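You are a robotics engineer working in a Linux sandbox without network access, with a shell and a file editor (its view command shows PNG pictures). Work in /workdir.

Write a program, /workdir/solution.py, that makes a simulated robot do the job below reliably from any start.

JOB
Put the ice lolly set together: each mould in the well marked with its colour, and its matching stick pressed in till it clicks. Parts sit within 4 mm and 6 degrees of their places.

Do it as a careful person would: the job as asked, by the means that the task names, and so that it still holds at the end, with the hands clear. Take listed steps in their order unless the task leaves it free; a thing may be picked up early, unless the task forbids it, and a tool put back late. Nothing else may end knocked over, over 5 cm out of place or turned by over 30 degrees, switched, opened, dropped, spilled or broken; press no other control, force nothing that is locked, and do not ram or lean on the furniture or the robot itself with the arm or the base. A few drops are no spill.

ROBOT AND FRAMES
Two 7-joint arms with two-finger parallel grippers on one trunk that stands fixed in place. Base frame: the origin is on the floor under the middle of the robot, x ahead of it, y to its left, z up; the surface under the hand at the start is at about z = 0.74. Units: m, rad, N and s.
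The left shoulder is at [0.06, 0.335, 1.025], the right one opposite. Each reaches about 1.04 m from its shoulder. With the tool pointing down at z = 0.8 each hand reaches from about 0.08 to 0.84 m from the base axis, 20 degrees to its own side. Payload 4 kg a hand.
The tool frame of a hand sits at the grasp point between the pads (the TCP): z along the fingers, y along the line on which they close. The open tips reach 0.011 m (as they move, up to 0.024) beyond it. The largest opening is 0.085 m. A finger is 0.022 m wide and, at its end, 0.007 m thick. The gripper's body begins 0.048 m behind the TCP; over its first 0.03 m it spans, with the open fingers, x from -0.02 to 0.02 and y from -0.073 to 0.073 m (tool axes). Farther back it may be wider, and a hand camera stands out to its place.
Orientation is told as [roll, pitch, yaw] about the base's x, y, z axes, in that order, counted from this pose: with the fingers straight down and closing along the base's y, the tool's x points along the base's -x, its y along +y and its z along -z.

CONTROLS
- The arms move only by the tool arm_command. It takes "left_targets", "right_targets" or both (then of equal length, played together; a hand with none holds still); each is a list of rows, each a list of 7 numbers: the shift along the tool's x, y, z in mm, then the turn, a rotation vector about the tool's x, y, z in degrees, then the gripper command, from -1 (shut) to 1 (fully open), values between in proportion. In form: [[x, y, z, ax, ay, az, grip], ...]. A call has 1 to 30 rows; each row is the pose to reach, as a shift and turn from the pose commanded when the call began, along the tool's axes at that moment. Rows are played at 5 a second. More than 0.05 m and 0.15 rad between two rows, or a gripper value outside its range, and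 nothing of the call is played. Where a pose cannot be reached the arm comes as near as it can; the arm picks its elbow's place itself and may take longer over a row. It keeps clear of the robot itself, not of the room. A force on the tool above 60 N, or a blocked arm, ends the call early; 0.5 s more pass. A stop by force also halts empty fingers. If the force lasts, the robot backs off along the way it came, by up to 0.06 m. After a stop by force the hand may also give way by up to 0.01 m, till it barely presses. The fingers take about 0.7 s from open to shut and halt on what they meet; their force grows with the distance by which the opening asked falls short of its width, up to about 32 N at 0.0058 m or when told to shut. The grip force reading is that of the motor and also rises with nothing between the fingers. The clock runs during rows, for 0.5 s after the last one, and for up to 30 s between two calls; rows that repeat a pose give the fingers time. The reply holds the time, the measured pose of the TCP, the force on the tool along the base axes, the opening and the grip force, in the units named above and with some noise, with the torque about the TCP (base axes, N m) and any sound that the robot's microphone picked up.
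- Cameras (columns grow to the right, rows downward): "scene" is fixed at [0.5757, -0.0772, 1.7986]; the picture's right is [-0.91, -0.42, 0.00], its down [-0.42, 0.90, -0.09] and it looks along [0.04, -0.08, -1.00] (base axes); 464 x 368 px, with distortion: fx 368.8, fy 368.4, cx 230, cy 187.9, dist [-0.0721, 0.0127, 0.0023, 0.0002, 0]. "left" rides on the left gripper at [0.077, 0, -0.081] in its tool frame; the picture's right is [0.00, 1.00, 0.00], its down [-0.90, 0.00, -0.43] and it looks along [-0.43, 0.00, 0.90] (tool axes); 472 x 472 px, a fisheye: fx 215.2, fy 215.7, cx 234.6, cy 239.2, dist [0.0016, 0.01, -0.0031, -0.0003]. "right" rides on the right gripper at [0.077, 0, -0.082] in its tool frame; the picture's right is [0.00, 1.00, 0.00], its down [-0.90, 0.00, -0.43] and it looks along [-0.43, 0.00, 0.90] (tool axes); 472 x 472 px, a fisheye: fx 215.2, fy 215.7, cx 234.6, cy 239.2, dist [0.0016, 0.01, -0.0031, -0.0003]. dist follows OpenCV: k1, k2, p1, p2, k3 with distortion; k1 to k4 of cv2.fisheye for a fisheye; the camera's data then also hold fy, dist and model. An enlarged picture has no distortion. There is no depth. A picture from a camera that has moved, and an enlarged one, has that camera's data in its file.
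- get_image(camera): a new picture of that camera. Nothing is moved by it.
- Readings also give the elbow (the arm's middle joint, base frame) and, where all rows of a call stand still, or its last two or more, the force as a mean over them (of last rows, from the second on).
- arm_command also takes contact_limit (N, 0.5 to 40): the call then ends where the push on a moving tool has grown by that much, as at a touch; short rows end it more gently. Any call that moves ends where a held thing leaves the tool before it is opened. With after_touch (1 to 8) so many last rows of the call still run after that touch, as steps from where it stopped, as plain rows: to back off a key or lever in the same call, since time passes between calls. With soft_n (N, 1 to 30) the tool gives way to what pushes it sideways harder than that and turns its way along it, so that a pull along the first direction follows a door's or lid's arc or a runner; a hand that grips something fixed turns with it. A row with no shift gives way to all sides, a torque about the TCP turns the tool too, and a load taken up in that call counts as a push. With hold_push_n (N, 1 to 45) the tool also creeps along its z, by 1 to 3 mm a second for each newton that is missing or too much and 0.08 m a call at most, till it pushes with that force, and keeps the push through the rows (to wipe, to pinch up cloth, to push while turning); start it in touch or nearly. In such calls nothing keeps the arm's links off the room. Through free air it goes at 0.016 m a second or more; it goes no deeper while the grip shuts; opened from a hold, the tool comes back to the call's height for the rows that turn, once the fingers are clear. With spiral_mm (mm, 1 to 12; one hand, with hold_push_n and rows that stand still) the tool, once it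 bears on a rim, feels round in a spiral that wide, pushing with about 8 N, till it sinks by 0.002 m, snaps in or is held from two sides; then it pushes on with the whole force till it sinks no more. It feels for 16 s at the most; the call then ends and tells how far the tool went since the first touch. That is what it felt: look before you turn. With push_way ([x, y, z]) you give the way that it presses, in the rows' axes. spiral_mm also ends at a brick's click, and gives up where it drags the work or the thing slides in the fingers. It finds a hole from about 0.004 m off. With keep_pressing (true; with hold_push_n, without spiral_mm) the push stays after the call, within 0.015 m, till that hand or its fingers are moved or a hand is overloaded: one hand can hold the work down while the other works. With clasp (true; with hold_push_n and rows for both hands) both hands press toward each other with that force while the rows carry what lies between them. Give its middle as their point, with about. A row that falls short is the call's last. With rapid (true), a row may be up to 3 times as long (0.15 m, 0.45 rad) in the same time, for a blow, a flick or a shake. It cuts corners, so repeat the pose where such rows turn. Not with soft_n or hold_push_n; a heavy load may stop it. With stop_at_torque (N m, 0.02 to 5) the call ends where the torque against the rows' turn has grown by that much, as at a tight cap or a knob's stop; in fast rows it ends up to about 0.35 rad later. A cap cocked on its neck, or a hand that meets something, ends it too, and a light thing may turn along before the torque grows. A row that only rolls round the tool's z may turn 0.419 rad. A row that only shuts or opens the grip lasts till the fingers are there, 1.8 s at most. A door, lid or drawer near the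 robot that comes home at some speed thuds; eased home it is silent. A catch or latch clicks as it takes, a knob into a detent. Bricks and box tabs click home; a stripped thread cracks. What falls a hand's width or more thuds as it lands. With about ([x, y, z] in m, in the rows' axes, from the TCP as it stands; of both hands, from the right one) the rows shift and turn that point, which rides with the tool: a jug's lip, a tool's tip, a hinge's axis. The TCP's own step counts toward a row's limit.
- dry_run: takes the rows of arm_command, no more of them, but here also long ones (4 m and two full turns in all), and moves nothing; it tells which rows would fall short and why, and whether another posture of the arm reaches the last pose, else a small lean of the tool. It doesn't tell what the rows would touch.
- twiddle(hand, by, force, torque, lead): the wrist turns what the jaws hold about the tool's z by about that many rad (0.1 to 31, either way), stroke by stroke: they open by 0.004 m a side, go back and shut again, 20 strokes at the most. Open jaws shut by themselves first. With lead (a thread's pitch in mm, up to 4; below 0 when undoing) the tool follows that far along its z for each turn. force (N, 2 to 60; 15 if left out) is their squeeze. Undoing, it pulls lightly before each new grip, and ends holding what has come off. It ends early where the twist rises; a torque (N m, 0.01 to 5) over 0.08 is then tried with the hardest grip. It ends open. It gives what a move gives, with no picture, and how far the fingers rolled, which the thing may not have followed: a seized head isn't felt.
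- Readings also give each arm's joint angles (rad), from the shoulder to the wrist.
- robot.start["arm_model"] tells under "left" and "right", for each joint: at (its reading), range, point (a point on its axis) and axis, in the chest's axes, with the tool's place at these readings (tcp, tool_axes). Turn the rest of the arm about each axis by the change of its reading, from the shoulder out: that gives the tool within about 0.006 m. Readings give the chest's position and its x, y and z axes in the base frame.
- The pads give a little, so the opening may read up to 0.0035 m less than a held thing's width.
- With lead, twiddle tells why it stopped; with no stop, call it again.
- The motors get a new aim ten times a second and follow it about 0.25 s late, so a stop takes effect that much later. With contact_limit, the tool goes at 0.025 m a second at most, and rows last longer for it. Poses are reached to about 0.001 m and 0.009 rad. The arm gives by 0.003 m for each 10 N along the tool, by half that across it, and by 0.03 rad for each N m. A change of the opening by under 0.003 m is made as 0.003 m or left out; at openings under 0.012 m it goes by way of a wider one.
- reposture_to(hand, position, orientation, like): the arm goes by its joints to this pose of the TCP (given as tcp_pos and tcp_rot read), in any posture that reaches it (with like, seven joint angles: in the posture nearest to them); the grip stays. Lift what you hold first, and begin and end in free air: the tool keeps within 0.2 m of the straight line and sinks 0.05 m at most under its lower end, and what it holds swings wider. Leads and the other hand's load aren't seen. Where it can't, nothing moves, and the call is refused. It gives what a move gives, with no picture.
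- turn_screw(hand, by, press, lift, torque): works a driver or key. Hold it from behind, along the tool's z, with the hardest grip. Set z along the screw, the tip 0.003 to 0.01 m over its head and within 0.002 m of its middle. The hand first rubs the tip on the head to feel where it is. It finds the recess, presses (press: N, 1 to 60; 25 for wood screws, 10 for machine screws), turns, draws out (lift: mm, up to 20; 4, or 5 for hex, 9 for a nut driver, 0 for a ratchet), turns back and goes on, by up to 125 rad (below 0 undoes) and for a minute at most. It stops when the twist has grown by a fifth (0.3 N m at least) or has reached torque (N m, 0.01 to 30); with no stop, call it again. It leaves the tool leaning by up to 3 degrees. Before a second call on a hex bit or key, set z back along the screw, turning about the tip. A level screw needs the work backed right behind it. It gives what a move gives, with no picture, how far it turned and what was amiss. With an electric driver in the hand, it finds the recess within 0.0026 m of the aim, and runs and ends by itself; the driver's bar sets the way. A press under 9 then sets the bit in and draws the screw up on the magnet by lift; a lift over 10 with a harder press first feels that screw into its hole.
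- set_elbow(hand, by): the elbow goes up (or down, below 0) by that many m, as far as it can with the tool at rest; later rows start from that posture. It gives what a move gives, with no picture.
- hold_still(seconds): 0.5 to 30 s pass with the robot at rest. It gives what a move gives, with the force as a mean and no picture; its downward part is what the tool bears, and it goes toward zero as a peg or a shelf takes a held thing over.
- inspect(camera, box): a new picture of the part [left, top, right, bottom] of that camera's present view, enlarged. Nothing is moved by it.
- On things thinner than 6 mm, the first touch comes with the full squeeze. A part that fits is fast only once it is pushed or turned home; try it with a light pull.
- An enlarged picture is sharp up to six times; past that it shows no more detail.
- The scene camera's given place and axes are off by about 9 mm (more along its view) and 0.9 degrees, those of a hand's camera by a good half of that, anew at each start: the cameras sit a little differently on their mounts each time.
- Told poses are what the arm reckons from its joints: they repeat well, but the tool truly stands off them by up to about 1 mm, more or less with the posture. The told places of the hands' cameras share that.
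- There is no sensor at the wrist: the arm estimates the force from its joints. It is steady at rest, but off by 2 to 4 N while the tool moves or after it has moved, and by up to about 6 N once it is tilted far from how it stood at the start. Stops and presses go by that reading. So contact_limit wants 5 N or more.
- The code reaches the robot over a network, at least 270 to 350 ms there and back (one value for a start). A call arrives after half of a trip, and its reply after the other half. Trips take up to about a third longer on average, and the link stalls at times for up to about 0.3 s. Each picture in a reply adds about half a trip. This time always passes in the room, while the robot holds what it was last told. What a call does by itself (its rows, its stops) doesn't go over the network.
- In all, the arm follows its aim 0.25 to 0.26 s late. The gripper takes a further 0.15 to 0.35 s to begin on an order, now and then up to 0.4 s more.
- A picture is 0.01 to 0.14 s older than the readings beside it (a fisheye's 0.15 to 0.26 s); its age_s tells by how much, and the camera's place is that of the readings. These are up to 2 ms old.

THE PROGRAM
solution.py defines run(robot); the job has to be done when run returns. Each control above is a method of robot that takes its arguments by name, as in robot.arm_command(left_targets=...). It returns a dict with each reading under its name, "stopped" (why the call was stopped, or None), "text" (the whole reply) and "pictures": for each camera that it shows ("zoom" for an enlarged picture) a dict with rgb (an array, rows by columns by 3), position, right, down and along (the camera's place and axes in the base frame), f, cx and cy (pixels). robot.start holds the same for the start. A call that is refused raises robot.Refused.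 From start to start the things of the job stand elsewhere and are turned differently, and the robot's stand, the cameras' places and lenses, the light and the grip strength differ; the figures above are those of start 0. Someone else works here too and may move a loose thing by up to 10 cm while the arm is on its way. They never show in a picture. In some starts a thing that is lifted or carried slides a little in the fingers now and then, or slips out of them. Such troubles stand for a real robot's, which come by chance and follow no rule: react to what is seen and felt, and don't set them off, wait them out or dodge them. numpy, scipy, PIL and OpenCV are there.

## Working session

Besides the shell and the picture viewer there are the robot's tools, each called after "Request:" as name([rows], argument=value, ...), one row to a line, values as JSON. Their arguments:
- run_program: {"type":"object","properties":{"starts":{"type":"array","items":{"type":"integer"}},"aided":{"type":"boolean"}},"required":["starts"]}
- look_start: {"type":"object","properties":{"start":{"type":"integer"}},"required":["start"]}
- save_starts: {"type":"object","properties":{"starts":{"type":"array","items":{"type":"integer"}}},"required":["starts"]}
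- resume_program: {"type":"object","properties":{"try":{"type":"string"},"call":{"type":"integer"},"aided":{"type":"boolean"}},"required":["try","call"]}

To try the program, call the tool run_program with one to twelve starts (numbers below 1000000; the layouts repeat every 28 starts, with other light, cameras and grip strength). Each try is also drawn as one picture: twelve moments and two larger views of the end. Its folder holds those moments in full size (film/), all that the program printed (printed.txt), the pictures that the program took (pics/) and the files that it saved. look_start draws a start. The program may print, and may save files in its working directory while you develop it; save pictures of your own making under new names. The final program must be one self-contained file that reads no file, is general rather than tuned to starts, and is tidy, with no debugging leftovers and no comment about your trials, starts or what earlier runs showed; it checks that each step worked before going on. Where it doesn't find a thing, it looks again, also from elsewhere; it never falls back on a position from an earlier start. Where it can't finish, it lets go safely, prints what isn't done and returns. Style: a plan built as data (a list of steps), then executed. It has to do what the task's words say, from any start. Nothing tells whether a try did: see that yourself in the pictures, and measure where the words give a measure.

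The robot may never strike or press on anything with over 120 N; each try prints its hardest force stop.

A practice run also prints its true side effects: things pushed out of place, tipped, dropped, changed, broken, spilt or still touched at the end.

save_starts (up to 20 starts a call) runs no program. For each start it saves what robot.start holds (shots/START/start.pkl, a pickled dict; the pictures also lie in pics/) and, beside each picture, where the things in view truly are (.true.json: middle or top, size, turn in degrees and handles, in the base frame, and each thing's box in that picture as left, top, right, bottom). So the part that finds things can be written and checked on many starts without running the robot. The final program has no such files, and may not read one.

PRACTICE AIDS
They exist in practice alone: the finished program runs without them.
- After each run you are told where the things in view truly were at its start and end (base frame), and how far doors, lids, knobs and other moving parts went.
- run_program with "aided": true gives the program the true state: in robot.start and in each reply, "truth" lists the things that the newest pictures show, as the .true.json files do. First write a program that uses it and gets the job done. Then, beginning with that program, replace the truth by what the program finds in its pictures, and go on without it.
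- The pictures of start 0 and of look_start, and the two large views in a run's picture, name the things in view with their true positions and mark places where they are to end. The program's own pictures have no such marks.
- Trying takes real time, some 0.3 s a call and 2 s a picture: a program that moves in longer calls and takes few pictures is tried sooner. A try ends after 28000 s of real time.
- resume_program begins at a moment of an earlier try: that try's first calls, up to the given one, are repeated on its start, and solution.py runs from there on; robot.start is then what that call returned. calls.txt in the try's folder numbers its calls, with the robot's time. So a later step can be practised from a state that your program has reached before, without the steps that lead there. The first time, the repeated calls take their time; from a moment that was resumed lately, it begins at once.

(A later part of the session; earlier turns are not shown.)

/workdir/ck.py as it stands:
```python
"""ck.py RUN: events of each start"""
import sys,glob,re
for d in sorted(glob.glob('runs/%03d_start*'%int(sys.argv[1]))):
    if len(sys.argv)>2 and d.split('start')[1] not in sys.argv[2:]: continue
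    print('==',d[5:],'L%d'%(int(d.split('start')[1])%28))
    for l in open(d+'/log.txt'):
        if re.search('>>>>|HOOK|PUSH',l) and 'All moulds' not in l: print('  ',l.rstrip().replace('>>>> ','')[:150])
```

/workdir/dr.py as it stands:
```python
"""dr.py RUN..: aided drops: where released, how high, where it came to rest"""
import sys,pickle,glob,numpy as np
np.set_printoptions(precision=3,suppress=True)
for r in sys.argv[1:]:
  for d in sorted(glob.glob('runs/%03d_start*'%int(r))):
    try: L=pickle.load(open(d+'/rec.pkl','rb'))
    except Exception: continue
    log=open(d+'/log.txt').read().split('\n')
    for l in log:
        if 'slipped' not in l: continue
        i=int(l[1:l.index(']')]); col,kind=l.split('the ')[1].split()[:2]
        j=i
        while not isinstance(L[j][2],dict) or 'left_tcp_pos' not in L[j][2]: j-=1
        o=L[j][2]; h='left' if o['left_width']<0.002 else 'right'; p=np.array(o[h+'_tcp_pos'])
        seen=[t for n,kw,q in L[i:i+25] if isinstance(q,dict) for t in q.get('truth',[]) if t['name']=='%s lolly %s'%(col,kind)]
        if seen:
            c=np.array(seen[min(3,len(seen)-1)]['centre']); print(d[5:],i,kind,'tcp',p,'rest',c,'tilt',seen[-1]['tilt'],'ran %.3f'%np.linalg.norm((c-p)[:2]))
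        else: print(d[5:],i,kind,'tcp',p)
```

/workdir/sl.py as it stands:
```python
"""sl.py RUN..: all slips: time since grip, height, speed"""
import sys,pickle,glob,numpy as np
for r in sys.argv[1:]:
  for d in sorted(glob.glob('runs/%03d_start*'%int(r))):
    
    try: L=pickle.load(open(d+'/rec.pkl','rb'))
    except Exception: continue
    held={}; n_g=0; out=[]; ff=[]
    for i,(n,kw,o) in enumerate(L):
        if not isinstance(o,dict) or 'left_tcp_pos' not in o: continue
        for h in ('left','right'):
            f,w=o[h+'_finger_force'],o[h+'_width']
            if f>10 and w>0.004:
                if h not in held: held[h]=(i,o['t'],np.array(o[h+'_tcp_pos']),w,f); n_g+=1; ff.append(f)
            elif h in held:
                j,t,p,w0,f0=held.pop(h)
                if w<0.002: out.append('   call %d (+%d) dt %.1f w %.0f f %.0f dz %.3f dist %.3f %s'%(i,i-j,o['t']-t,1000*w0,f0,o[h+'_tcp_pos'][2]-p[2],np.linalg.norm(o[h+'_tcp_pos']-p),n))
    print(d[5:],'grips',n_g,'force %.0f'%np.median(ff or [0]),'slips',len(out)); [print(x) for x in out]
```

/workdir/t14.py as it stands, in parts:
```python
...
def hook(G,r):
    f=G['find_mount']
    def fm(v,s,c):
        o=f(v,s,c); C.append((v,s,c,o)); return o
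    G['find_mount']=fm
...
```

Request:
run_program(starts=[305480,769805,769893,518903,881952,399177,873778,943164,339683,929645,970862,435980], aided=true)

```text
start 305480: the program ran to its end; ended at 2131 s after 913 calls; force stops 0; side effects: none; picture: runs/021_start305480/film.png
truly, at the start (base frame, m): lolly stand middle [0.467, -0.156, 0.76], turned 154.0 degrees; red lolly mould middle [0.377, 0.015, 0.782], turned 57.0 degrees; orange lolly mould middle [0.784, -0.23, 0.782], turned 145.0 degrees; yellow lolly mould middle [0.684, -0.009, 0.782], turned 162.0 degrees; green lolly mould middle [0.517, 0.14, 0.782], turned -79.0 degrees; blue lolly mould middle [0.597, 0.041, 0.782], turned 44.0 degrees; purple lolly mould middle [0.713, -0.201, 0.782], turned -49.0 degrees; red lolly stick middle [0.777, -0.39, 0.76], turned 77.0 degrees; orange lolly stick middle [0.784, 0.192, 0.76], turned -88.0 degrees; yellow lolly stick middle [0.822, 0.02, 0.76], turned 164.0 degrees; green lolly stick middle [0.516, -0.467, 0.76], turned 170.0 degrees; blue lolly stick middle [0.62, -0.358, 0.76], turned 45.0 degrees; purple lolly stick middle [0.63, 0.175, 0.76], turned -173.0 degrees; stick holder middle [0.66, 0.3, 0.772], turned -90.0 degrees; stick holder middle [0.66, -0.58, 0.772], turned -90.0 degrees
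truly, at the end (base frame, m): lolly stand middle [0.468, -0.155, 0.76], turned 154.0 degrees; red lolly mould middle [0.547, -0.161, 0.786], turned -26.0 degrees; orange lolly mould middle [0.48, -0.13, 0.787], turned -26.0 degrees; yellow lolly mould middle [0.413, -0.095, 0.786], turned -26.0 degrees; green lolly mould middle [0.52, -0.22, 0.786], turned 154.0 degrees; blue lolly mould middle [0.451, -0.187, 0.786], turned 154.0 degrees; purple lolly mould middle [0.385, -0.155, 0.786], turned 154.0 degrees; red lolly stick middle [0.548, -0.161, 0.819], turned 154.0 degrees; orange lolly stick middle [0.529, -0.042, 0.763], turned -104.0 degrees; yellow lolly stick middle [0.413, -0.095, 0.819], turned -25.0 degrees; green lolly stick middle [0.52, -0.22, 0.819], turned 154.0 degrees; blue lolly stick middle [0.452, -0.188, 0.819], turned -26.0 degrees; purple lolly stick middle [0.385, -0.155, 0.819], turned -26.0 degrees
seat mould green: the green mould slipped out of the fingers
seat stick purple: the purple stick slipped out of the fingers
seat stick orange: the orange stick is not where it was
seat stick orange: the orange stick slipped out of the fingers
seat stick orange: the orange mould is not in its well
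seat stick red: the red stick slipped out of the fingers
seat mould orange: there is no way to bring the orange mould to its place
seat mould orange: there is no way to bring the orange mould to its place
seat stick orange: the orange mould is not in its well
seat mould orange: there is no way to bring the orange mould to its place
seat mould orange: there is no way to bring the orange mould to its place
seat stick orange: the orange mould is not in its well
Not in place: orange mould, orange stick.
calls 914 cpu 69

start 769805: the program ran to its end; ended at 2301 s after 1015 calls; force stops 0; side effects: none; picture: runs/021_start769805/film.png
truly, at the start (base frame, m): lolly stand middle [0.543, -0.151, 0.76], turned -89.0 degrees; red lolly mould middle [0.333, 0.147, 0.782], turned 82.0 degrees; orange lolly mould middle [0.425, -0.268, 0.782], turned 83.0 degrees; yellow lolly mould middle [0.505, -0.376, 0.782], turned 120.0 degrees; green lolly mould middle [0.519, 0.14, 0.782], turned -51.0 degrees; blue lolly mould middle [0.615, 0.125, 0.782], turned 49.0 degrees; purple lolly mould middle [0.737, -0.15, 0.782], turned 61.0 degrees; red lolly stick middle [0.431, -0.675, 0.76], turned -147.0 degrees; orange lolly stick middle [0.7, 0.015, 0.76], turned 141.0 degrees; yellow lolly stick middle [0.786, 0.224, 0.76], turned 6.0 degrees; green lolly stick middle [0.724, -0.381, 0.76], turned 171.0 degrees; blue lolly stick middle [0.629, -0.426, 0.76], turned 112.0 degrees; purple lolly stick middle [0.702, 0.155, 0.76], turned 94.0 degrees; stick holder middle [0.56, 0.3, 0.772], turned -90.0 degrees; stick holder middle [0.56, -0.58, 0.772], turned -90.0 degrees
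truly, at the end (base frame, m): lolly stand middle [0.544, -0.15, 0.76], turned -89.0 degrees; red lolly mould middle [0.513, -0.076, 0.786], turned -90.0 degrees; orange lolly mould middle [0.515, -0.151, 0.786], turned 91.0 degrees; yellow lolly mould middle [0.515, -0.225, 0.786], turned 91.0 degrees; green lolly mould middle [0.579, -0.074, 0.786], turned -89.0 degrees; blue lolly mould middle [0.58, -0.15, 0.786], turned -89.0 degrees; purple lolly mould middle [0.582, -0.224, 0.786], turned 91.0 degrees; red lolly stick middle [0.513, -0.075, 0.819], turned -90.0 degrees; orange lolly stick middle [0.515, -0.152, 0.819], turned 91.0 degrees; yellow lolly stick middle [0.515, -0.226, 0.819], turned 91.0 degrees; green lolly stick middle [0.553, -0.669, 0.772], turned -9.0 degrees; blue lolly stick middle [0.58, -0.151, 0.819], turned 91.0 degrees; purple lolly stick middle [0.582, -0.225, 0.819], turned 91.0 degrees; stick holder middle [0.56, -0.58, 0.772], turned -90.0 degrees
seat mould blue: the blue mould slipped out of the fingers
seat mould red: the red mould slipped out of the fingers
seat mould red: the yellow stick is not where it was
seat mould red: the red mould slipped out of the fingers
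seat stick blue: the blue stick is not where it was
seat stick green: the wood holder is not where it was
seat stick green: the green stick slipped out of the fingers
seat stick green: the red stick slipped out of the fingers
seat stick green: there is no way to bring the green stick to its place
seat stick red: the red stick is not where it was
seat stick green: there is no way to bring the green stick to its place
seat stick green: there is no way to bring the green stick to its place
Not in place: green stick.
calls 1016 cpu 60

start 769893: the program ran to its end; ended at 1498 s after 690 calls; force stops 0; side effects: none; picture: runs/021_start769893/film.png
truly, at the start (base frame, m): lolly stand middle [0.607, -0.112, 0.76], turned -99.0 degrees; red lolly mould middle [0.472, 0.201, 0.782], turned -129.0 degrees; orange lolly mould middle [0.548, -0.292, 0.782], turned -169.0 degrees; yellow lolly mould middle [0.735, -0.29, 0.782], turned 148.0 degrees; green lolly mould middle [0.423, -0.059, 0.782], turned 33.0 degrees; blue lolly mould middle [0.44, 0.012, 0.782], turned 90.0 degrees; purple lolly mould middle [0.752, -0.545, 0.782], turned -28.0 degrees; red lolly stick middle [0.362, -0.441, 0.76], turned -74.0 degrees; orange lolly stick middle [0.48, 0.101, 0.76], turned -95.0 degrees; yellow lolly stick middle [0.727, 0.227, 0.76], turned -176.0 degrees; green lolly stick middle [0.494, -0.605, 0.759], turned -137.0 degrees; blue lolly stick middle [0.594, -0.397, 0.76], turned 46.0 degrees; purple lolly stick middle [0.587, 0.426, 0.76], turned 152.0 degrees; stick holder middle [0.534, 0.345, 0.772], turned -95.0 degrees; stick holder middle [0.56, -0.53, 0.772], turned -90.0 degrees
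truly, at the end (base frame, m): lolly stand middle [0.608, -0.112, 0.76], turned -99.0 degrees; red lolly mould middle [0.591, -0.034, 0.786], turned -99.0 degrees; orange lolly mould middle [0.579, -0.108, 0.786], turned 81.0 degrees; yellow lolly mould middle [0.567, -0.182, 0.786], turned 81.0 degrees; green lolly mould middle [0.657, -0.045, 0.786], turned 81.0 degrees; blue lolly mould middle [0.644, -0.118, 0.786], turned 81.0 degrees; purple lolly mould middle [0.632, -0.192, 0.786], turned 81.0 degrees; red lolly stick middle [0.591, -0.035, 0.819], turned 81.0 degrees; orange lolly stick middle [0.579, -0.108, 0.819], turned 81.0 degrees; yellow lolly stick middle [0.567, -0.182, 0.819], turned 81.0 degrees; green lolly stick middle [0.656, -0.045, 0.819], turned -100.0 degrees; blue lolly stick middle [0.644, -0.118, 0.819], turned 81.0 degrees; purple lolly stick middle [0.632, -0.193, 0.819], turned 80.0 degrees; stick holder middle [0.56, -0.53, 0.772], turned -90.0 degrees
seat mould orange: the orange mould is not where it was
seat stick blue: the blue stick is not where it was
seat stick green: the green stick slipped out of the fingers
seat stick red: the fingers did not close on the red stick
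seat stick red: the red stick slipped out of the fingers
All moulds are in their wells, and all sticks clicked in.
calls 691 cpu 40

start 518903: the program ran to its end; ended at 1630 s after 771 calls; force stops 0; side effects: none; picture: runs/021_start518903/film.png
truly, at the start (base frame, m): lolly stand middle [0.598, -0.138, 0.76], turned -89.0 degrees; red lolly mould middle [0.44, -0.203, 0.782], turned -52.0 degrees; orange lolly mould middle [0.465, -0.124, 0.782], turned 121.0 degrees; yellow lolly mould middle [0.441, -0.319, 0.782], turned -54.0 degrees; green lolly mould middle [0.358, 0.056, 0.782], turned -47.0 degrees; blue lolly mould middle [0.735, -0.205, 0.782], turned -118.0 degrees; purple lolly mould middle [0.617, -0.316, 0.782], turned -110.0 degrees; red lolly stick middle [0.792, -0.556, 0.76], turned 179.0 degrees; orange lolly stick middle [0.809, 0.323, 0.76], turned 30.0 degrees; yellow lolly stick middle [0.498, 0.065, 0.76], turned 15.0 degrees; green lolly stick middle [0.532, -0.403, 0.76], turned 88.0 degrees; blue lolly stick middle [0.659, -0.489, 0.76], turned -59.0 degrees; purple lolly stick middle [0.609, 0.178, 0.76], turned 101.0 degrees; stick holder middle [0.61, -0.58, 0.772], turned -90.0 degrees
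truly, at the end (base frame, m): lolly stand middle [0.599, -0.137, 0.76], turned -89.0 degrees; red lolly mould middle [0.568, -0.062, 0.786], turned -89.0 degrees; orange lolly mould middle [0.57, -0.138, 0.786], turned 91.0 degrees; yellow lolly mould middle [0.571, -0.212, 0.786], turned -89.0 degrees; green lolly mould middle [0.634, -0.061, 0.786], turned -89.0 degrees; blue lolly mould middle [0.635, -0.136, 0.786], turned -89.0 degrees; purple lolly mould middle [0.637, -0.211, 0.786], turned -89.0 degrees; red lolly stick middle [0.568, -0.061, 0.819], turned 91.0 degrees; orange lolly stick middle [0.57, -0.139, 0.819], turned 91.0 degrees; yellow lolly stick middle [0.571, -0.212, 0.819], turned 91.0 degrees; green lolly stick middle [0.634, -0.061, 0.819], turned 91.0 degrees; blue lolly stick middle [0.635, -0.136, 0.819], turned 91.0 degrees; purple lolly stick middle [0.637, -0.211, 0.819], turned 91.0 degrees; stick holder middle [0.61, -0.58, 0.772], turned -90.0 degrees
seat mould orange: the orange mould is not where it was
seat mould orange: the orange mould slipped out of the fingers
seat stick blue: the stand is not where it was
seat stick yellow: the yellow stick slipped out of the fingers
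seat stick orange: the orange stick is not where it was
All moulds are in their wells, and all sticks clicked in.
calls 772 cpu 48

start 881952: the program ran to its end; ended at 2080 s after 907 calls; force stops 0; side effects: none; picture: runs/021_start881952/film.png
truly, at the start (base frame, m): lolly stand middle [0.559, -0.091, 0.76], turned -89.0 degrees; red lolly mould middle [0.755, 0.047, 0.782], turned 133.0 degrees; orange lolly mould middle [0.318, -0.399, 0.782], turned 12.0 degrees; yellow lolly mould middle [0.674, -0.053, 0.782], turned 58.0 degrees; green lolly mould middle [0.486, 0.087, 0.782], turned -7.0 degrees; blue lolly mould middle [0.388, 0.218, 0.782], turned -23.0 degrees; purple lolly mould middle [0.401, -0.184, 0.782], turned -99.0 degrees; red lolly stick middle [0.371, -0.28, 0.76], turned -72.0 degrees; orange lolly stick middle [0.579, 0.159, 0.76], turned -104.0 degrees; yellow lolly stick middle [0.555, 0.472, 0.76], turned -149.0 degrees; green lolly stick middle [0.652, -0.288, 0.76], turned 93.0 degrees; blue lolly stick middle [0.422, -0.403, 0.76], turned -90.0 degrees; purple lolly stick middle [0.42, 0.368, 0.76], turned 148.0 degrees; stick holder middle [0.56, 0.35, 0.772], turned -90.0 degrees
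truly, at the end (base frame, m): lolly stand middle [0.56, -0.092, 0.76], turned -89.0 degrees; red lolly mould middle [0.529, -0.018, 0.786], turned 91.0 degrees; orange lolly mould middle [0.53, -0.093, 0.786], turned 91.0 degrees; yellow lolly mould middle [0.531, -0.167, 0.786], turned 91.0 degrees; green lolly mould middle [0.595, -0.017, 0.786], turned 91.0 degrees; blue lolly mould middle [0.596, -0.091, 0.786], turned 91.0 degrees; purple lolly mould middle [0.596, -0.167, 0.786], turned -89.0 degrees; red lolly stick middle [0.529, -0.018, 0.82], turned 91.0 degrees; orange lolly stick middle [0.53, -0.092, 0.819], turned 91.0 degrees; yellow lolly stick middle [0.531, -0.168, 0.819], turned 91.0 degrees; green lolly stick middle [0.595, -0.017, 0.819], turned 91.0 degrees; blue lolly stick middle [0.596, -0.092, 0.819], turned 91.0 degrees; purple lolly stick middle [0.597, -0.167, 0.819], turned -89.0 degrees; stick holder middle [0.56, -0.53, 0.772], turned -90.0 degrees
seat mould purple: the stand is not where it was
seat mould orange: the orange mould slipped out of the fingers
seat mould red: the stand is not where it was
seat stick purple: the purple stick slipped out of the fingers
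seat stick yellow: the yellow stick slipped out of the fingers
seat stick orange: the orange stick is not where it was
seat stick red: the wood holder is not where it was
seat stick red: the red stick slipped out of the fingers
seat stick red: the red stick slipped out of the fingers
All moulds are in their wells, and all sticks clicked in.
calls 908 cpu 49

start 399177: the program ran to its end; ended at 4191 s after 1623 calls; force stops 0; side effects: none; picture: runs/021_start399177/film.png
truly, at the start (base frame, m): lolly stand middle [0.552, -0.269, 0.76], turned -21.0 degrees; red lolly mould middle [0.743, 0.001, 0.782], turned -155.0 degrees; orange lolly mould middle [0.769, -0.28, 0.782], turned -29.0 degrees; yellow lolly mould middle [0.418, -0.509, 0.782], turned 78.0 degrees; green lolly mould middle [0.767, -0.198, 0.782], turned -43.0 degrees; blue lolly mould middle [0.665, 0.091, 0.782], turned 48.0 degrees; purple lolly mould middle [0.67, -0.48, 0.782], turned 126.0 degrees; red lolly stick middle [0.542, -0.777, 0.76], turned 148.0 degrees; orange lolly stick middle [0.438, -0.014, 0.76], turned 145.0 degrees; yellow lolly stick middle [0.448, 0.245, 0.76], turned -50.0 degrees; green lolly stick middle [0.785, -0.727, 0.76], turned -103.0 degrees; blue lolly stick middle [0.791, -0.535, 0.76], turned 74.0 degrees; purple lolly stick middle [0.59, -0.058, 0.76], turned -22.0 degrees; stick holder middle [0.61, 0.2, 0.772], turned -90.0 degrees; stick holder middle [0.61, -0.68, 0.772], turned -90.0 degrees
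truly, at the end (base frame, m): lolly stand middle [0.552, -0.269, 0.76], turned -21.0 degrees; red lolly mould middle [0.471, -0.27, 0.786], turned -21.0 degrees; orange lolly mould middle [0.541, -0.297, 0.786], turned -21.0 degrees; yellow lolly mould middle [0.61, -0.323, 0.79], turned -21.0 degrees; green lolly mould middle [0.495, -0.209, 0.786], turned -21.0 degrees; blue lolly mould middle [0.565, -0.236, 0.786], turned -21.0 degrees; purple lolly mould middle [0.636, -0.262, 0.786], turned 159.0 degrees; red lolly stick middle [0.472, -0.27, 0.819], turned 159.0 degrees; orange lolly stick middle [0.541, -0.297, 0.819], turned 159.0 degrees; yellow lolly stick middle [0.604, -0.321, 0.823], turned 159.0 degrees; green lolly stick middle [0.496, -0.209, 0.819], turned 159.0 degrees; blue lolly stick middle [0.566, -0.236, 0.819], turned 159.0 degrees; purple lolly stick middle [0.636, -0.262, 0.82], turned 159.0 degrees; stick holder middle [0.61, -0.68, 0.772], turned -90.0 degrees
seat mould yellow: the yellow mould slipped out of the fingers
seat stick purple: the purple stick slipped out of the fingers
seat stick purple: the purple mould is not in its well
seat stick blue: the blue stick slipped out of the fingers
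seat stick yellow: the yellow stick slipped out of the fingers
seat stick yellow: the yellow mould is not in its well
seat mould purple: the purple mould is nowhere to be seen
seat mould yellow: the yellow mould is nowhere to be seen
seat mould purple: the purple mould is nowhere to be seen
seat mould yellow: the yellow mould is nowhere to be seen
seat stick purple: the purple mould is not in its well
seat stick yellow: the yellow mould is not in its well
seat mould purple: the purple mould is nowhere to be seen
seat mould yellow: the yellow mould is nowhere to be seen
seat mould purple: the purple mould is nowhere to be seen
seat mould yellow: the yellow mould is nowhere to be seen
seat stick purple: the purple mould is not in its well
seat stick yellow: the yellow mould is not in its well
Not in place: purple mould, yellow mould, purple stick, yellow stick.
calls 1624 cpu 72

start 873778: the program ran to its end; ended at 5037 s after 1962 calls; force stops 0; side effects: none; picture: runs/021_start873778/film.png
truly, at the start (base frame, m): lolly stand middle [0.571, -0.177, 0.76], turned -90.0 degrees; red lolly mould middle [0.705, 0.166, 0.782], turned 146.0 degrees; orange lolly mould middle [0.699, -0.255, 0.782], turned -20.0 degrees; yellow lolly mould middle [0.706, -0.109, 0.782], turned -177.0 degrees; green lolly mould middle [0.601, 0.054, 0.782], turned 34.0 degrees; blue lolly mould middle [0.421, -0.177, 0.782], turned 57.0 degrees; purple lolly mould middle [0.4, -0.364, 0.782], turned 52.0 degrees; red lolly stick middle [0.575, -0.434, 0.76], turned 180.0 degrees; orange lolly stick middle [0.356, 0.261, 0.76], turned 19.0 degrees; yellow lolly stick middle [0.337, 0.061, 0.76], turned 131.0 degrees; green lolly stick middle [0.667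, -0.392, 0.76], turned 32.0 degrees; blue lolly stick middle [0.49, -0.47, 0.76], turned 17.0 degrees; purple lolly stick middle [0.567, 0.189, 0.76], turned 133.0 degrees; stick holder middle [0.56, 0.3, 0.772], turned -90.0 degrees; stick holder middle [0.56, -0.58, 0.772], turned -90.0 degrees
truly, at the end (base frame, m): lolly stand middle [0.572, -0.177, 0.76], turned -90.0 degrees; red lolly mould middle [0.542, -0.102, 0.786], turned 91.0 degrees; orange lolly mould middle [0.542, -0.177, 0.786], turned -90.0 degrees; yellow lolly mould middle [0.54, -0.252, 0.787], turned 90.0 degrees; green lolly mould middle [0.607, -0.102, 0.786], turned -90.0 degrees; blue lolly mould middle [0.608, -0.177, 0.786], turned 90.0 degrees; purple lolly mould middle [0.771, 0.265, 0.753], turned -32.0 degrees; red lolly stick middle [0.542, -0.103, 0.819], turned 91.0 degrees; orange lolly stick middle [0.542, -0.178, 0.819], turned 90.0 degrees; yellow lolly stick middle [0.337, 0.061, 0.76], turned 131.0 degrees; green lolly stick middle [0.607, -0.102, 0.819], turned 90.0 degrees; blue lolly stick middle [0.608, -0.176, 0.819], turned -90.0 degrees; purple lolly stick middle [0.752, 0.237, 0.756], turned -30.0 degrees; stick holder middle [0.56, -0.58, 0.772], turned -90.0 degrees
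seat mould purple: the purple mould slipped out of the fingers
seat mould purple: the purple mould slipped out of the fingers
seat mould blue: the stand is not where it was
seat mould green: the green mould is not where it was
seat mould yellow: the yellow mould slipped out of the fingers
seat mould orange: the orange mould is not where it was
seat mould red: the red mould slipped out of the fingers
seat stick purple: the purple stick slipped out of the fingers
seat stick purple: the purple stick slipped out of the fingers
seat stick purple: the purple mould is not in its well
seat stick blue: the purple stick is not where it was
seat stick blue: the blue stick slipped out of the fingers
seat stick blue: the purple stick is not to be seen where it was
seat stick yellow: the yellow mould is not in its well
seat mould purple: the fingers did not close on the purple mould
seat mould purple: the fingers did not close on the purple mould
seat mould purple: the fingers did not close on the purple mould
seat mould purple: the fingers did not close on the purple mould
seat mould purple: the fingers did not close on the purple mould
seat mould purple: the fingers did not close on the purple mould
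seat mould purple: the fingers did not close on the purple mould
Not in place: purple mould, yellow mould, purple stick, yellow stick.
calls 1963 cpu 97

start 943164: the program ran to its end; ended at 5081 s after 1938 calls; force stops 0; side effects: none; picture: runs/021_start943164/film.png
truly, at the start (base frame, m): lolly stand middle [0.623, -0.201, 0.76], turned -81.0 degrees; red lolly mould middle [0.712, 0.313, 0.782], turned 40.0 degrees; orange lolly mould middle [0.4, -0.317, 0.782], turned -122.0 degrees; yellow lolly mould middle [0.774, -0.439, 0.782], turned 51.0 degrees; green lolly mould middle [0.497, -0.255, 0.782], turned -62.0 degrees; blue lolly mould middle [0.564, 0.014, 0.782], turned -72.0 degrees; purple lolly mould middle [0.629, -0.374, 0.782], turned 109.0 degrees; red lolly stick middle [0.839, -0.554, 0.76], turned -136.0 degrees; orange lolly stick middle [0.659, 0.212, 0.76], turned 96.0 degrees; yellow lolly stick middle [0.466, 0.303, 0.76], turned 135.0 degrees; green lolly stick middle [0.502, -0.481, 0.76], turned 170.0 degrees; blue lolly stick middle [0.305, -0.552, 0.76], turned -49.0 degrees; purple lolly stick middle [0.342, 0.103, 0.76], turned 105.0 degrees; stick holder middle [0.56, 0.25, 0.772], turned -90.0 degrees
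truly, at the end (base frame, m): lolly stand middle [0.623, -0.2, 0.76], turned -81.0 degrees; red lolly mould middle [0.582, -0.132, 0.786], turned -81.0 degrees; orange lolly mould middle [0.594, -0.205, 0.786], turned 99.0 degrees; yellow lolly mould middle [0.409, -0.386, 0.753], turned -1.0 degrees; green lolly mould middle [0.647, -0.12, 0.786], turned -81.0 degrees; blue lolly mould middle [0.658, -0.195, 0.786], turned 99.0 degrees; purple lolly mould middle [0.671, -0.269, 0.786], turned 99.0 degrees; red lolly stick middle [0.582, -0.131, 0.819], turned 99.0 degrees; orange lolly stick middle [0.593, -0.204, 0.819], turned -81.0 degrees; yellow lolly stick middle [0.408, -0.42, 0.756], turned 0.0 degrees; green lolly stick middle [0.647, -0.12, 0.819], turned 99.0 degrees; blue lolly stick middle [0.658, -0.195, 0.819], turned 99.0 degrees; purple lolly stick middle [0.671, -0.27, 0.819], turned 99.0 degrees; stick holder middle [0.56, -0.63, 0.772], turned -90.0 degrees
seat mould purple: the stand is not where it was
seat mould purple: the purple mould slipped out of the fingers
seat mould blue: the blue mould slipped out of the fingers
seat mould red: the stand is not where it was
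seat stick blue: the blue stick is not where it was
seat stick yellow: the yellow stick slipped out of the fingers
seat stick yellow: the yellow mould is not in its well
seat stick orange: the orange stick slipped out of the fingers
seat stick red: the red stick slipped out of the fingers
seat mould yellow: the yellow mould is nowhere to be seen
seat mould yellow: the yellow mould is nowhere to be seen
seat stick yellow: the yellow mould is not in its well
seat mould yellow: the yellow stick is not to be seen where it was
seat mould yellow: the fingers did not close on the yellow mould
seat mould yellow: the fingers did not close on the yellow mould
seat mould yellow: the fingers did not close on the yellow mould
Not in place: yellow mould, yellow stick.
calls 1939 cpu 88

start 339683: the program ran to its end; ended at 2318 s after 968 calls; force stops 0; side effects: none; picture: runs/021_start339683/film.png
truly, at the start (base frame, m): lolly stand middle [0.773, -0.038, 0.76], turned 82.0 degrees; red lolly mould middle [0.582, -0.214, 0.782], turned -116.0 degrees; orange lolly mould middle [0.637, -0.112, 0.782], turned -157.0 degrees; yellow lolly mould middle [0.664, -0.204, 0.782], turned 21.0 degrees; green lolly mould middle [0.613, -0.015, 0.782], turned -65.0 degrees; blue lolly mould middle [0.643, -0.328, 0.782], turned 144.0 degrees; purple lolly mould middle [0.731, -0.511, 0.782], turned 62.0 degrees; red lolly stick middle [0.769, -0.327, 0.76], turned -124.0 degrees; orange lolly stick middle [0.396, 0.098, 0.76], turned -178.0 degrees; yellow lolly stick middle [0.492, 0.025, 0.76], turned -46.0 degrees; green lolly stick middle [0.524, -0.783, 0.76], turned 106.0 degrees; blue lolly stick middle [0.597, -0.432, 0.76], turned 95.0 degrees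; purple lolly stick middle [0.54, 0.283, 0.76], turned 143.0 degrees; stick holder middle [0.648, 0.228, 0.772], turned -93.0 degrees
truly, at the end (base frame, m): lolly stand middle [0.827, -0.024, 0.76], turned 82.0 degrees; red lolly mould middle [0.846, -0.102, 0.786], turned -98.0 degrees; orange lolly mould middle [0.856, -0.028, 0.786], turned -98.0 degrees; yellow lolly mould middle [0.867, 0.046, 0.786], turned 82.0 degrees; green lolly mould middle [0.781, -0.092, 0.786], turned 82.0 degrees; blue lolly mould middle [0.835, -0.19, 0.77], turned 24.0 degrees; purple lolly mould middle [0.802, 0.055, 0.786], turned 82.0 degrees; red lolly stick middle [0.846, -0.101, 0.819], turned 82.0 degrees; orange lolly stick middle [0.856, -0.028, 0.819], turned 82.0 degrees; yellow lolly stick middle [0.867, 0.046, 0.819], turned 82.0 degrees; green lolly stick middle [0.781, -0.092, 0.819], turned 81.0 degrees; blue lolly stick middle [0.597, -0.432, 0.76], turned 95.0 degrees; purple lolly stick middle [0.802, 0.056, 0.819], turned 81.0 degrees; stick holder middle [0.564, -0.718, 0.772], turned -91.0 degrees
seat mould purple: the purple mould slipped out of the fingers
seat mould blue: the blue mould slipped out of the fingers
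seat mould blue: there is no way to bring the blue mould to its place
seat mould green: the green mould slipped out of the fingers
seat mould yellow: the yellow mould slipped out of the fingers
seat mould orange: the orange mould slipped out of the fingers
seat mould orange: the orange mould slipped out of the fingers
seat mould red: the red mould slipped out of the fingers
seat mould blue: there is no way to bring the blue mould to its place
seat stick blue: the blue mould is not in its well
seat stick green: the green stick slipped out of the fingers
seat mould blue: there is no way to bring the blue mould to its place
seat mould blue: there is no way to bring the blue mould to its place
seat stick blue: the blue mould is not in its well
seat mould blue: there is no way to bring the blue mould to its place
seat mould blue: there is no way to bring the blue mould to its place
seat stick blue: the blue mould is not in its well
Not in place: blue mould, blue stick.
calls 969 cpu 48

start 929645: the program ran to its end; ended at 2716 s after 1121 calls; force stops 0; side effects: none; picture: runs/021_start929645/film.png
truly, at the start (base frame, m): lolly stand middle [0.469, -0.095, 0.76], turned -169.0 degrees; red lolly mould middle [0.784, 0.039, 0.782], turned 89.0 degrees; orange lolly mould middle [0.604, -0.257, 0.782], turned -16.0 degrees; yellow lolly mould middle [0.7, -0.279, 0.782], turned 70.0 degrees; green lolly mould middle [0.653, 0.048, 0.782], turned 81.0 degrees; blue lolly mould middle [0.659, -0.121, 0.782], turned 41.0 degrees; purple lolly mould middle [0.448, 0.057, 0.782], turned -8.0 degrees; red lolly stick middle [0.503, -0.277, 0.76], turned 9.0 degrees; orange lolly stick middle [0.558, 0.171, 0.76], turned -82.0 degrees;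 yellow lolly stick middle [0.733, 0.309, 0.76], turned -90.0 degrees; green lolly stick middle [0.757, -0.379, 0.76], turned 133.0 degrees; blue lolly stick middle [0.384, -0.346, 0.76], turned 40.0 degrees; purple lolly stick middle [0.647, 0.453, 0.76], turned -171.0 degrees; stick holder middle [0.56, 0.35, 0.772], turned -90.0 degrees
truly, at the end (base frame, m): lolly stand middle [0.469, -0.095, 0.76], turned -169.0 degrees; red lolly mould middle [0.537, -0.052, 0.786], turned -169.0 degrees; orange lolly mould middle [0.464, -0.066, 0.786], turned 11.0 degrees; yellow lolly mould middle [0.389, -0.079, 0.786], turned 11.0 degrees; green lolly mould middle [0.55, -0.117, 0.786], turned 11.0 degrees; blue lolly mould middle [0.476, -0.131, 0.786], turned 11.0 degrees; purple lolly mould middle [0.402, -0.144, 0.786], turned 11.0 degrees; red lolly stick middle [0.537, -0.052, 0.819], turned -169.0 degrees; orange lolly stick middle [0.465, -0.066, 0.819], turned -169.0 degrees; yellow lolly stick middle [0.389, -0.079, 0.819], turned -169.0 degrees; green lolly stick middle [0.55, -0.117, 0.819], turned -169.0 degrees; blue lolly stick middle [0.476, -0.13, 0.819], turned -170.0 degrees; purple lolly stick middle [0.633, 0.254, 0.772], turned -9.0 degrees; stick holder middle [0.56, -0.53, 0.772], turned -90.0 degrees
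seat mould purple: the purple mould slipped out of the fingers
seat mould purple: the purple mould slipped out of the fingers
seat mould red: the red mould slipped out of the fingers
seat stick yellow: the stand is not where it was
seat stick red: the stand is not where it was
seat stick red: the red stick slipped out of the fingers
seat stick red: the red stick slipped out of the fingers
seat stick purple: the purple stick slipped out of the fingers
seat stick purple: there is no way to bring the purple stick to its place
seat stick purple: there is no way to bring the purple stick to its place
seat stick purple: there is no way to bring the purple stick to its place
Not in place: purple stick.
calls 1122 cpu 60

start 970862: the program ran to its end; ended at 1567 s after 698 calls; force stops 0; side effects: none; picture: runs/021_start970862/film.png
truly, at the start (base frame, m): lolly stand middle [0.604, -0.254, 0.76], turned -137.0 degrees; red lolly mould middle [0.352, -0.072, 0.782], turned 160.0 degrees; orange lolly mould middle [0.616, -0.452, 0.782], turned 142.0 degrees; yellow lolly mould middle [0.458, -0.576, 0.782], turned -96.0 degrees; green lolly mould middle [0.476, 0.105, 0.782], turned -71.0 degrees; blue lolly mould middle [0.556, 0.122, 0.782], turned 133.0 degrees; purple lolly mould middle [0.43, -0.245, 0.782], turned 87.0 degrees; red lolly stick middle [0.581, -0.781, 0.76], turned -160.0 degrees; orange lolly stick middle [0.573, -0.035, 0.76], turned 108.0 degrees; yellow lolly stick middle [0.36, 0.104, 0.76], turned 22.0 degrees; green lolly stick middle [0.38, -0.338, 0.76], turned -152.0 degrees; blue lolly stick middle [0.308, -0.694, 0.76], turned -96.0 degrees; purple lolly stick middle [0.643, 0.095, 0.76], turned -2.0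 degrees; stick holder middle [0.56, 0.25, 0.772], turned -90.0 degrees; stick holder middle [0.624, -0.657, 0.772], turned -75.0 degrees
truly, at the end (base frame, m): lolly stand middle [0.605, -0.254, 0.76], turned -137.0 degrees; red lolly mould middle [0.639, -0.18, 0.786], turned 43.0 degrees; orange lolly mould middle [0.585, -0.232, 0.786], turned -137.0 degrees; yellow lolly mould middle [0.529, -0.283, 0.786], turned 43.0 degrees; green lolly mould middle [0.684, -0.228, 0.786], turned -137.0 degrees; blue lolly mould middle [0.63, -0.28, 0.786], turned 43.0 degrees; purple lolly mould middle [0.575, -0.332, 0.786], turned 43.0 degrees; red lolly stick middle [0.639, -0.18, 0.819], turned -137.0 degrees; orange lolly stick middle [0.585, -0.232, 0.819], turned -137.0 degrees; yellow lolly stick middle [0.53, -0.282, 0.819], turned 43.0 degrees; green lolly stick middle [0.685, -0.228, 0.819], turned 43.0 degrees; blue lolly stick middle [0.63, -0.28, 0.819], turned 44.0 degrees; purple lolly stick middle [0.576, -0.331, 0.819], turned 43.0 degrees; stick holder middle [0.624, -0.657, 0.772], turned -75.0 degrees
seat mould green: the green mould slipped out of the fingers
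seat mould red: the red mould is not where it was
seat stick purple: the orange stick is not where it was
seat stick green: the stand is not where it was
seat stick green: the green stick slipped out of the fingers
seat stick orange: the orange stick is not where it was
seat stick orange: the orange stick slipped out of the fingers
All moulds are in their wells, and all sticks clicked in.
calls 699 cpu 38

start 435980: the program ran to its end; ended at 5026 s after 1948 calls; force stops 0; side effects: lolly purple stick on the floor; picture: runs/021_start435980/film.png
truly, at the start (base frame, m): lolly stand middle [0.562, -0.228, 0.76], turned -2.0 degrees; red lolly mould middle [0.502, 0.026, 0.782], turned 106.0 degrees; orange lolly mould middle [0.466, -0.349, 0.782], turned -54.0 degrees; yellow lolly mould middle [0.458, -0.56, 0.782], turned 178.0 degrees; green lolly mould middle [0.685, -0.028, 0.782], turned 72.0 degrees; blue lolly mould middle [0.36, 0.041, 0.782], turned -21.0 degrees; purple lolly mould middle [0.356, -0.59, 0.782], turned 83.0 degrees; red lolly stick middle [0.476, -0.466, 0.76], turned 117.0 degrees; orange lolly stick middle [0.501, 0.12, 0.76], turned -104.0 degrees; yellow lolly stick middle [0.362, -0.144, 0.76], turned 146.0 degrees; green lolly stick middle [0.753, -0.552, 0.76], turned 134.0 degrees; blue lolly stick middle [0.599, -0.491, 0.76], turned 63.0 degrees; purple lolly stick middle [0.742, 0.087, 0.76], turned 114.0 degrees; stick holder middle [0.56, 0.2, 0.772], turned -90.0 degrees; stick holder middle [0.56, -0.68, 0.772], turned -90.0 degrees
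truly, at the end (base frame, m): lolly stand middle [0.562, -0.228, 0.76], turned -2.0 degrees; red lolly mould middle [0.487, -0.257, 0.787], turned -2.0 degrees; orange lolly mould middle [0.561, -0.258, 0.786], turned 178.0 degrees; yellow lolly mould middle [0.637, -0.261, 0.786], turned 177.0 degrees; green lolly mould middle [0.489, -0.19, 0.786], turned 177.0 degrees; blue lolly mould middle [0.612, -0.131, 0.763], turned -2.0 degrees; purple lolly mould middle [0.639, -0.195, 0.786], turned 178.0 degrees; red lolly stick middle [0.487, -0.263, 0.829], turned 178.0 degrees; orange lolly stick middle [0.562, -0.258, 0.819], turned -3.0 degrees; yellow lolly stick middle [0.637, -0.261, 0.819], turned -3.0 degrees; green lolly stick middle [0.489, -0.19, 0.819], turned -3.0 degrees; blue lolly stick middle [0.599, -0.491, 0.76], turned 63.0 degrees; stick holder middle [0.56, -0.68, 0.772], turned -90.0 degrees
seat mould purple: the purple mould slipped out of the fingers
seat mould purple: the purple mould slipped out of the fingers
seat mould blue: the blue mould slipped out of the fingers
seat mould blue: there is no way to bring the blue mould to its place
seat mould green: the green mould slipped out of the fingers
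seat mould green: the green mould slipped out of the fingers
seat mould red: the red mould slipped out of the fingers
seat mould blue: there is no way to bring the blue mould to its place
seat stick orange: the orange stick slipped out of the fingers
seat stick orange: the orange stick slipped out of the fingers
seat stick red: the red stick slipped out of the fingers
seat stick red: the red stick is not to be seen where it was
seat stick red: the red stick is not where it was
seat stick red: the red mould is not in its well
seat stick purple: the purple stick slipped out of the fingers
seat stick purple: the purple stick slipped out of the fingers
seat stick purple: the red mould is not where it was
seat stick purple: the purple stick slipped out of the fingers
seat stick purple: the purple stick is nowhere to be seen
seat stick purple: the purple stick is nowhere to be seen
seat stick purple: the purple stick is nowhere to be seen
seat stick blue: the blue mould is not in its well
seat mould blue: there is no way to bring the blue mould to its place
seat mould red: the red mould is nowhere to be seen
seat mould blue: there is no way to bring the blue mould to its place
seat mould red: the red mould is nowhere to be seen
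seat stick red: the red mould is not in its well
seat stick purple: the purple stick is nowhere to be seen
seat stick blue: the blue mould is not in its well
Not in place: blue mould, red mould, purple stick, blue stick, red stick.
calls 1949 cpu 98
```

```bash
cd /workdir
python3 sl.py 20 | grep -v "slips 0"; python3 dr.py 20 | cut -c1-130; python3 ck.py 21 305480 399177 943164 | grep -v "nowhere\|not in its well"; cat tru.py show.py pic.py
```

```text
020_start192261 grips 20 force 43 slips 2
   call 499 (+3) dt 5.9 w 28 f 43 dz 0.130 dist 0.130 arm_command
   call 592 (+3) dt 5.9 w 28 f 42 dz 0.131 dist 0.131 arm_command
020_start280256 grips 21 force 44 slips 2
   call 357 (+3) dt 5.4 w 28 f 44 dz 0.130 dist 0.130 arm_command
   call 485 (+4) dt 7.8 w 28 f 44 dz 0.145 dist 0.152 arm_command
020_start479598 grips 17 force 22 slips 2
   call 497 (+3) dt 5.4 w 28 f 22 dz 0.131 dist 0.131 arm_command
   call 568 (+3) dt 6.2 w 58 f 22 dz 0.171 dist 0.171 arm_command
020_start749190 grips 18 force 39 slips 2
   call 428 (+1) dt 2.7 w 28 f 39 dz 0.050 dist 0.050 arm_command
   call 636 (+4) dt 9.1 w 28 f 38 dz 0.131 dist 0.316 arm_command
020_start192261 500 stick tcp [0.293 0.096 0.899] rest [0.347 0.085 0.76 ] tilt 106 ran 0.056
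020_start192261 593 stick tcp [ 0.471 -0.13   0.898] rest [ 0.529 -0.205  0.76 ] tilt 106 ran 0.095
020_start280256 358 stick tcp [ 0.773 -0.338  0.9  ] rest [ 0.78  -0.335  0.76 ] tilt 106 ran 0.008
020_start280256 486 stick tcp [ 0.455 -0.233  0.908] rest [0.508 0.021 0.76 ] tilt 106 ran 0.260
020_start479598 498 stick tcp [ 0.385 -0.063  0.902] rest [ 0.309 -0.037  0.76 ] tilt 106 ran 0.080
020_start479598 569 stick tcp [0.764 0.041 0.939] rest [0.724 0.126 0.76 ] tilt 106 ran 0.095
020_start749190 429 stick tcp [ 0.379 -0.302  0.815] rest [ 0.402 -0.308  0.76 ] tilt 106 ran 0.024
020_start749190 637 stick tcp [ 0.51  -0.369  0.901] rest [ 0.551 -0.356  0.76 ] tilt 106 ran 0.043
== 021_start305480 L0
   [187] seat mould green: the green mould slipped out of the fingers
   [369] seat stick purple: the purple stick slipped out of the fingers
   [601] HOOK move orange stick [-0.0821285  -0.00553727]
   [606] seat stick orange: the orange stick is not where it was
   [662] HOOK drop orange stick [ 0.5333 -0.0172  0.9298]
   [664] seat stick orange: the orange stick slipped out of the fingers
   [698] seat stick red: the red stick slipped out of the fingers
   [819] seat mould orange: there is no way to bring the orange mould to its place
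   [819] seat mould orange: there is no way to bring the orange mould to its place
   [894] seat mould orange: there is no way to bring the orange mould to its place
   [894] seat mould orange: there is no way to bring the orange mould to its place
   [913] Not in place: orange mould, orange stick.
== 021_start399177 L9
   [211] HOOK drop yellow mould [ 0.4642 -0.4568  0.9574]
   [213] seat mould yellow: the yellow mould slipped out of the fingers
   [327] HOOK drop purple stick [ 0.6293 -0.2827  0.9648]
   [329] seat stick purple: the purple stick slipped out of the fingers
   [538] HOOK drop blue stick [ 0.5215 -0.3423  0.9439]
   [540] seat stick blue: the blue stick slipped out of the fingers
   [830] HOOK drop yellow stick [ 0.6079 -0.3416  1.0496]
   [832] seat stick yellow: the yellow stick slipped out of the fingers
   [1623] Not in place: purple mould, yellow mould, purple stick, yellow stick.
== 021_start943164 L12
   [105] HOOK move stand [0.02936716 0.04321129]
   [116] seat mould purple: the stand is not where it was
   [140] seat mould purple: the purple mould slipped out of the fingers
   [151] PUSH purple mould right [ 0.52495056 -0.42648438  0.75850484] [ 0.56942424 -0.47095807  0.76913226] [ 0.52699784 -0.42853166  0.76913226]
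   [247] HOOK drop blue mould [ 0.5843 -0.0263  0.9548]
   [249] seat mould blue: the blue mould slipped out of the fingers
   [385] HOOK move stand [-0.05026232 -0.04086872]
   [407] seat mould red: the stand is not where it was
   [480] HOOK move blue stick [0.0799579 0.050334 ]
   [492] seat stick blue: the blue stick is not where it was
   [588] HOOK drop yellow stick [ 0.5869 -0.2813  0.9659]
   [590] seat stick yellow: the yellow stick slipped out of the fingers
   [780] HOOK drop orange stick [0.482  0.0021 0.8994]
   [782] seat stick orange: the orange stick slipped out of the fingers
   [1021] seat stick red: the red stick slipped out of the fingers
   [1393] seat mould yellow: the yellow stick is not to be seen where it was
   [1578] seat mould yellow: the fingers did not close on the yellow mould
   [1754] seat mould yellow: the fingers did not close on the yellow mould
   [1933] seat mould yellow: the fingers did not close on the yellow mould
   [1938] Not in place: yellow mould, yellow stick.
import sys
from rp import *
run=sys.argv[1]; st=None
if ':' in run: run,st=run.split(':')
L=load(run,st); keys=sys.argv[2].split(','); last={}
a,b=map(int,sys.argv[3].split('-')) if len(sys.argv)>3 else (0,len(L))
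for i in range(a,min(b+1,len(L))):
    o=L[i][2]
    if isinstance(o,dict):
        for t in o.get('truth',[]):
            if any(k in t['name'] for k in keys):
                v=np.r_[np.array(t['centre'])*1000,t['yaw'],t['tilt']]; n=t['name']+('L' if 'holder' in t['name'] and v[1]>-200 else '')
                if n not in last or np.abs(v-last[n]).max()>1.5: print(i,n.replace('lolly ',''),v); last[n]=v
import sys
from rp import *
run=sys.argv[1]; st=None
if ':' in run: run,st=run.split(':')
L=load(run,st)
for rng in sys.argv[2:]:
    a,b=(rng.split('-')+[rng])[:2]
    for i in range(int(a),int(b)+1):
        n,kw,o=L[i]
        if isinstance(o,tuple): print(i,n,o); continue
        h='left' if ('left_targets' in kw or kw.get('hand')=='left' or kw.get('camera')=='left') else 'right'
        if n in('inspect','get_image'): print(i,n,kw); continue
        t=kw.get(h+'_targets')
        print(i,n,h,(len(t),np.round(t[-1],1)) if t else '',{k:v for k,v in kw.items() if 'targets' not in k and n=='arm_command'},'pos',o[h+'_tcp_pos'],'F',o[h+'_force'],'w',o[h+'_width'],'t',o['t'],o.get('heard',''),(o['stopped'] or '')[:150])
import sys
from rp import *
run=sys.argv[1]; st=None
if ':' in run: run,st=run.split(':')
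L=load(run,st)
cols,sz=int(sys.argv[2]),int(sys.argv[3])
ims=[]
for rng in sys.argv[4:]:
    a,b=(rng.split('-')+[rng])[:2]
    for i in range(int(a),min(int(b)+1,len(L))):
        o=L[i][2]
        if isinstance(o,dict):
            for k,p in o['pictures'].items():
                im=p['rgb'][...,::-1]; s=sz/max(im.shape[:2]); im=cv2.resize(im,None,fx=s,fy=s,interpolation=cv2.INTER_AREA)
                t=np.zeros((sz,sz,3),np.uint8); t[:im.shape[0],:im.shape[1]]=im
                cv2.putText(t,str(i),(3,16),0,0.55,(0,255,255),2); ims.append(t)
while len(ims)%cols: ims.append(np.zeros((sz,sz,3),np.uint8))
cv2.imwrite('v/a.png',np.vstack([np.hstack(ims[i:i+cols]) for i in range(0,len(ims),cols)]))
```

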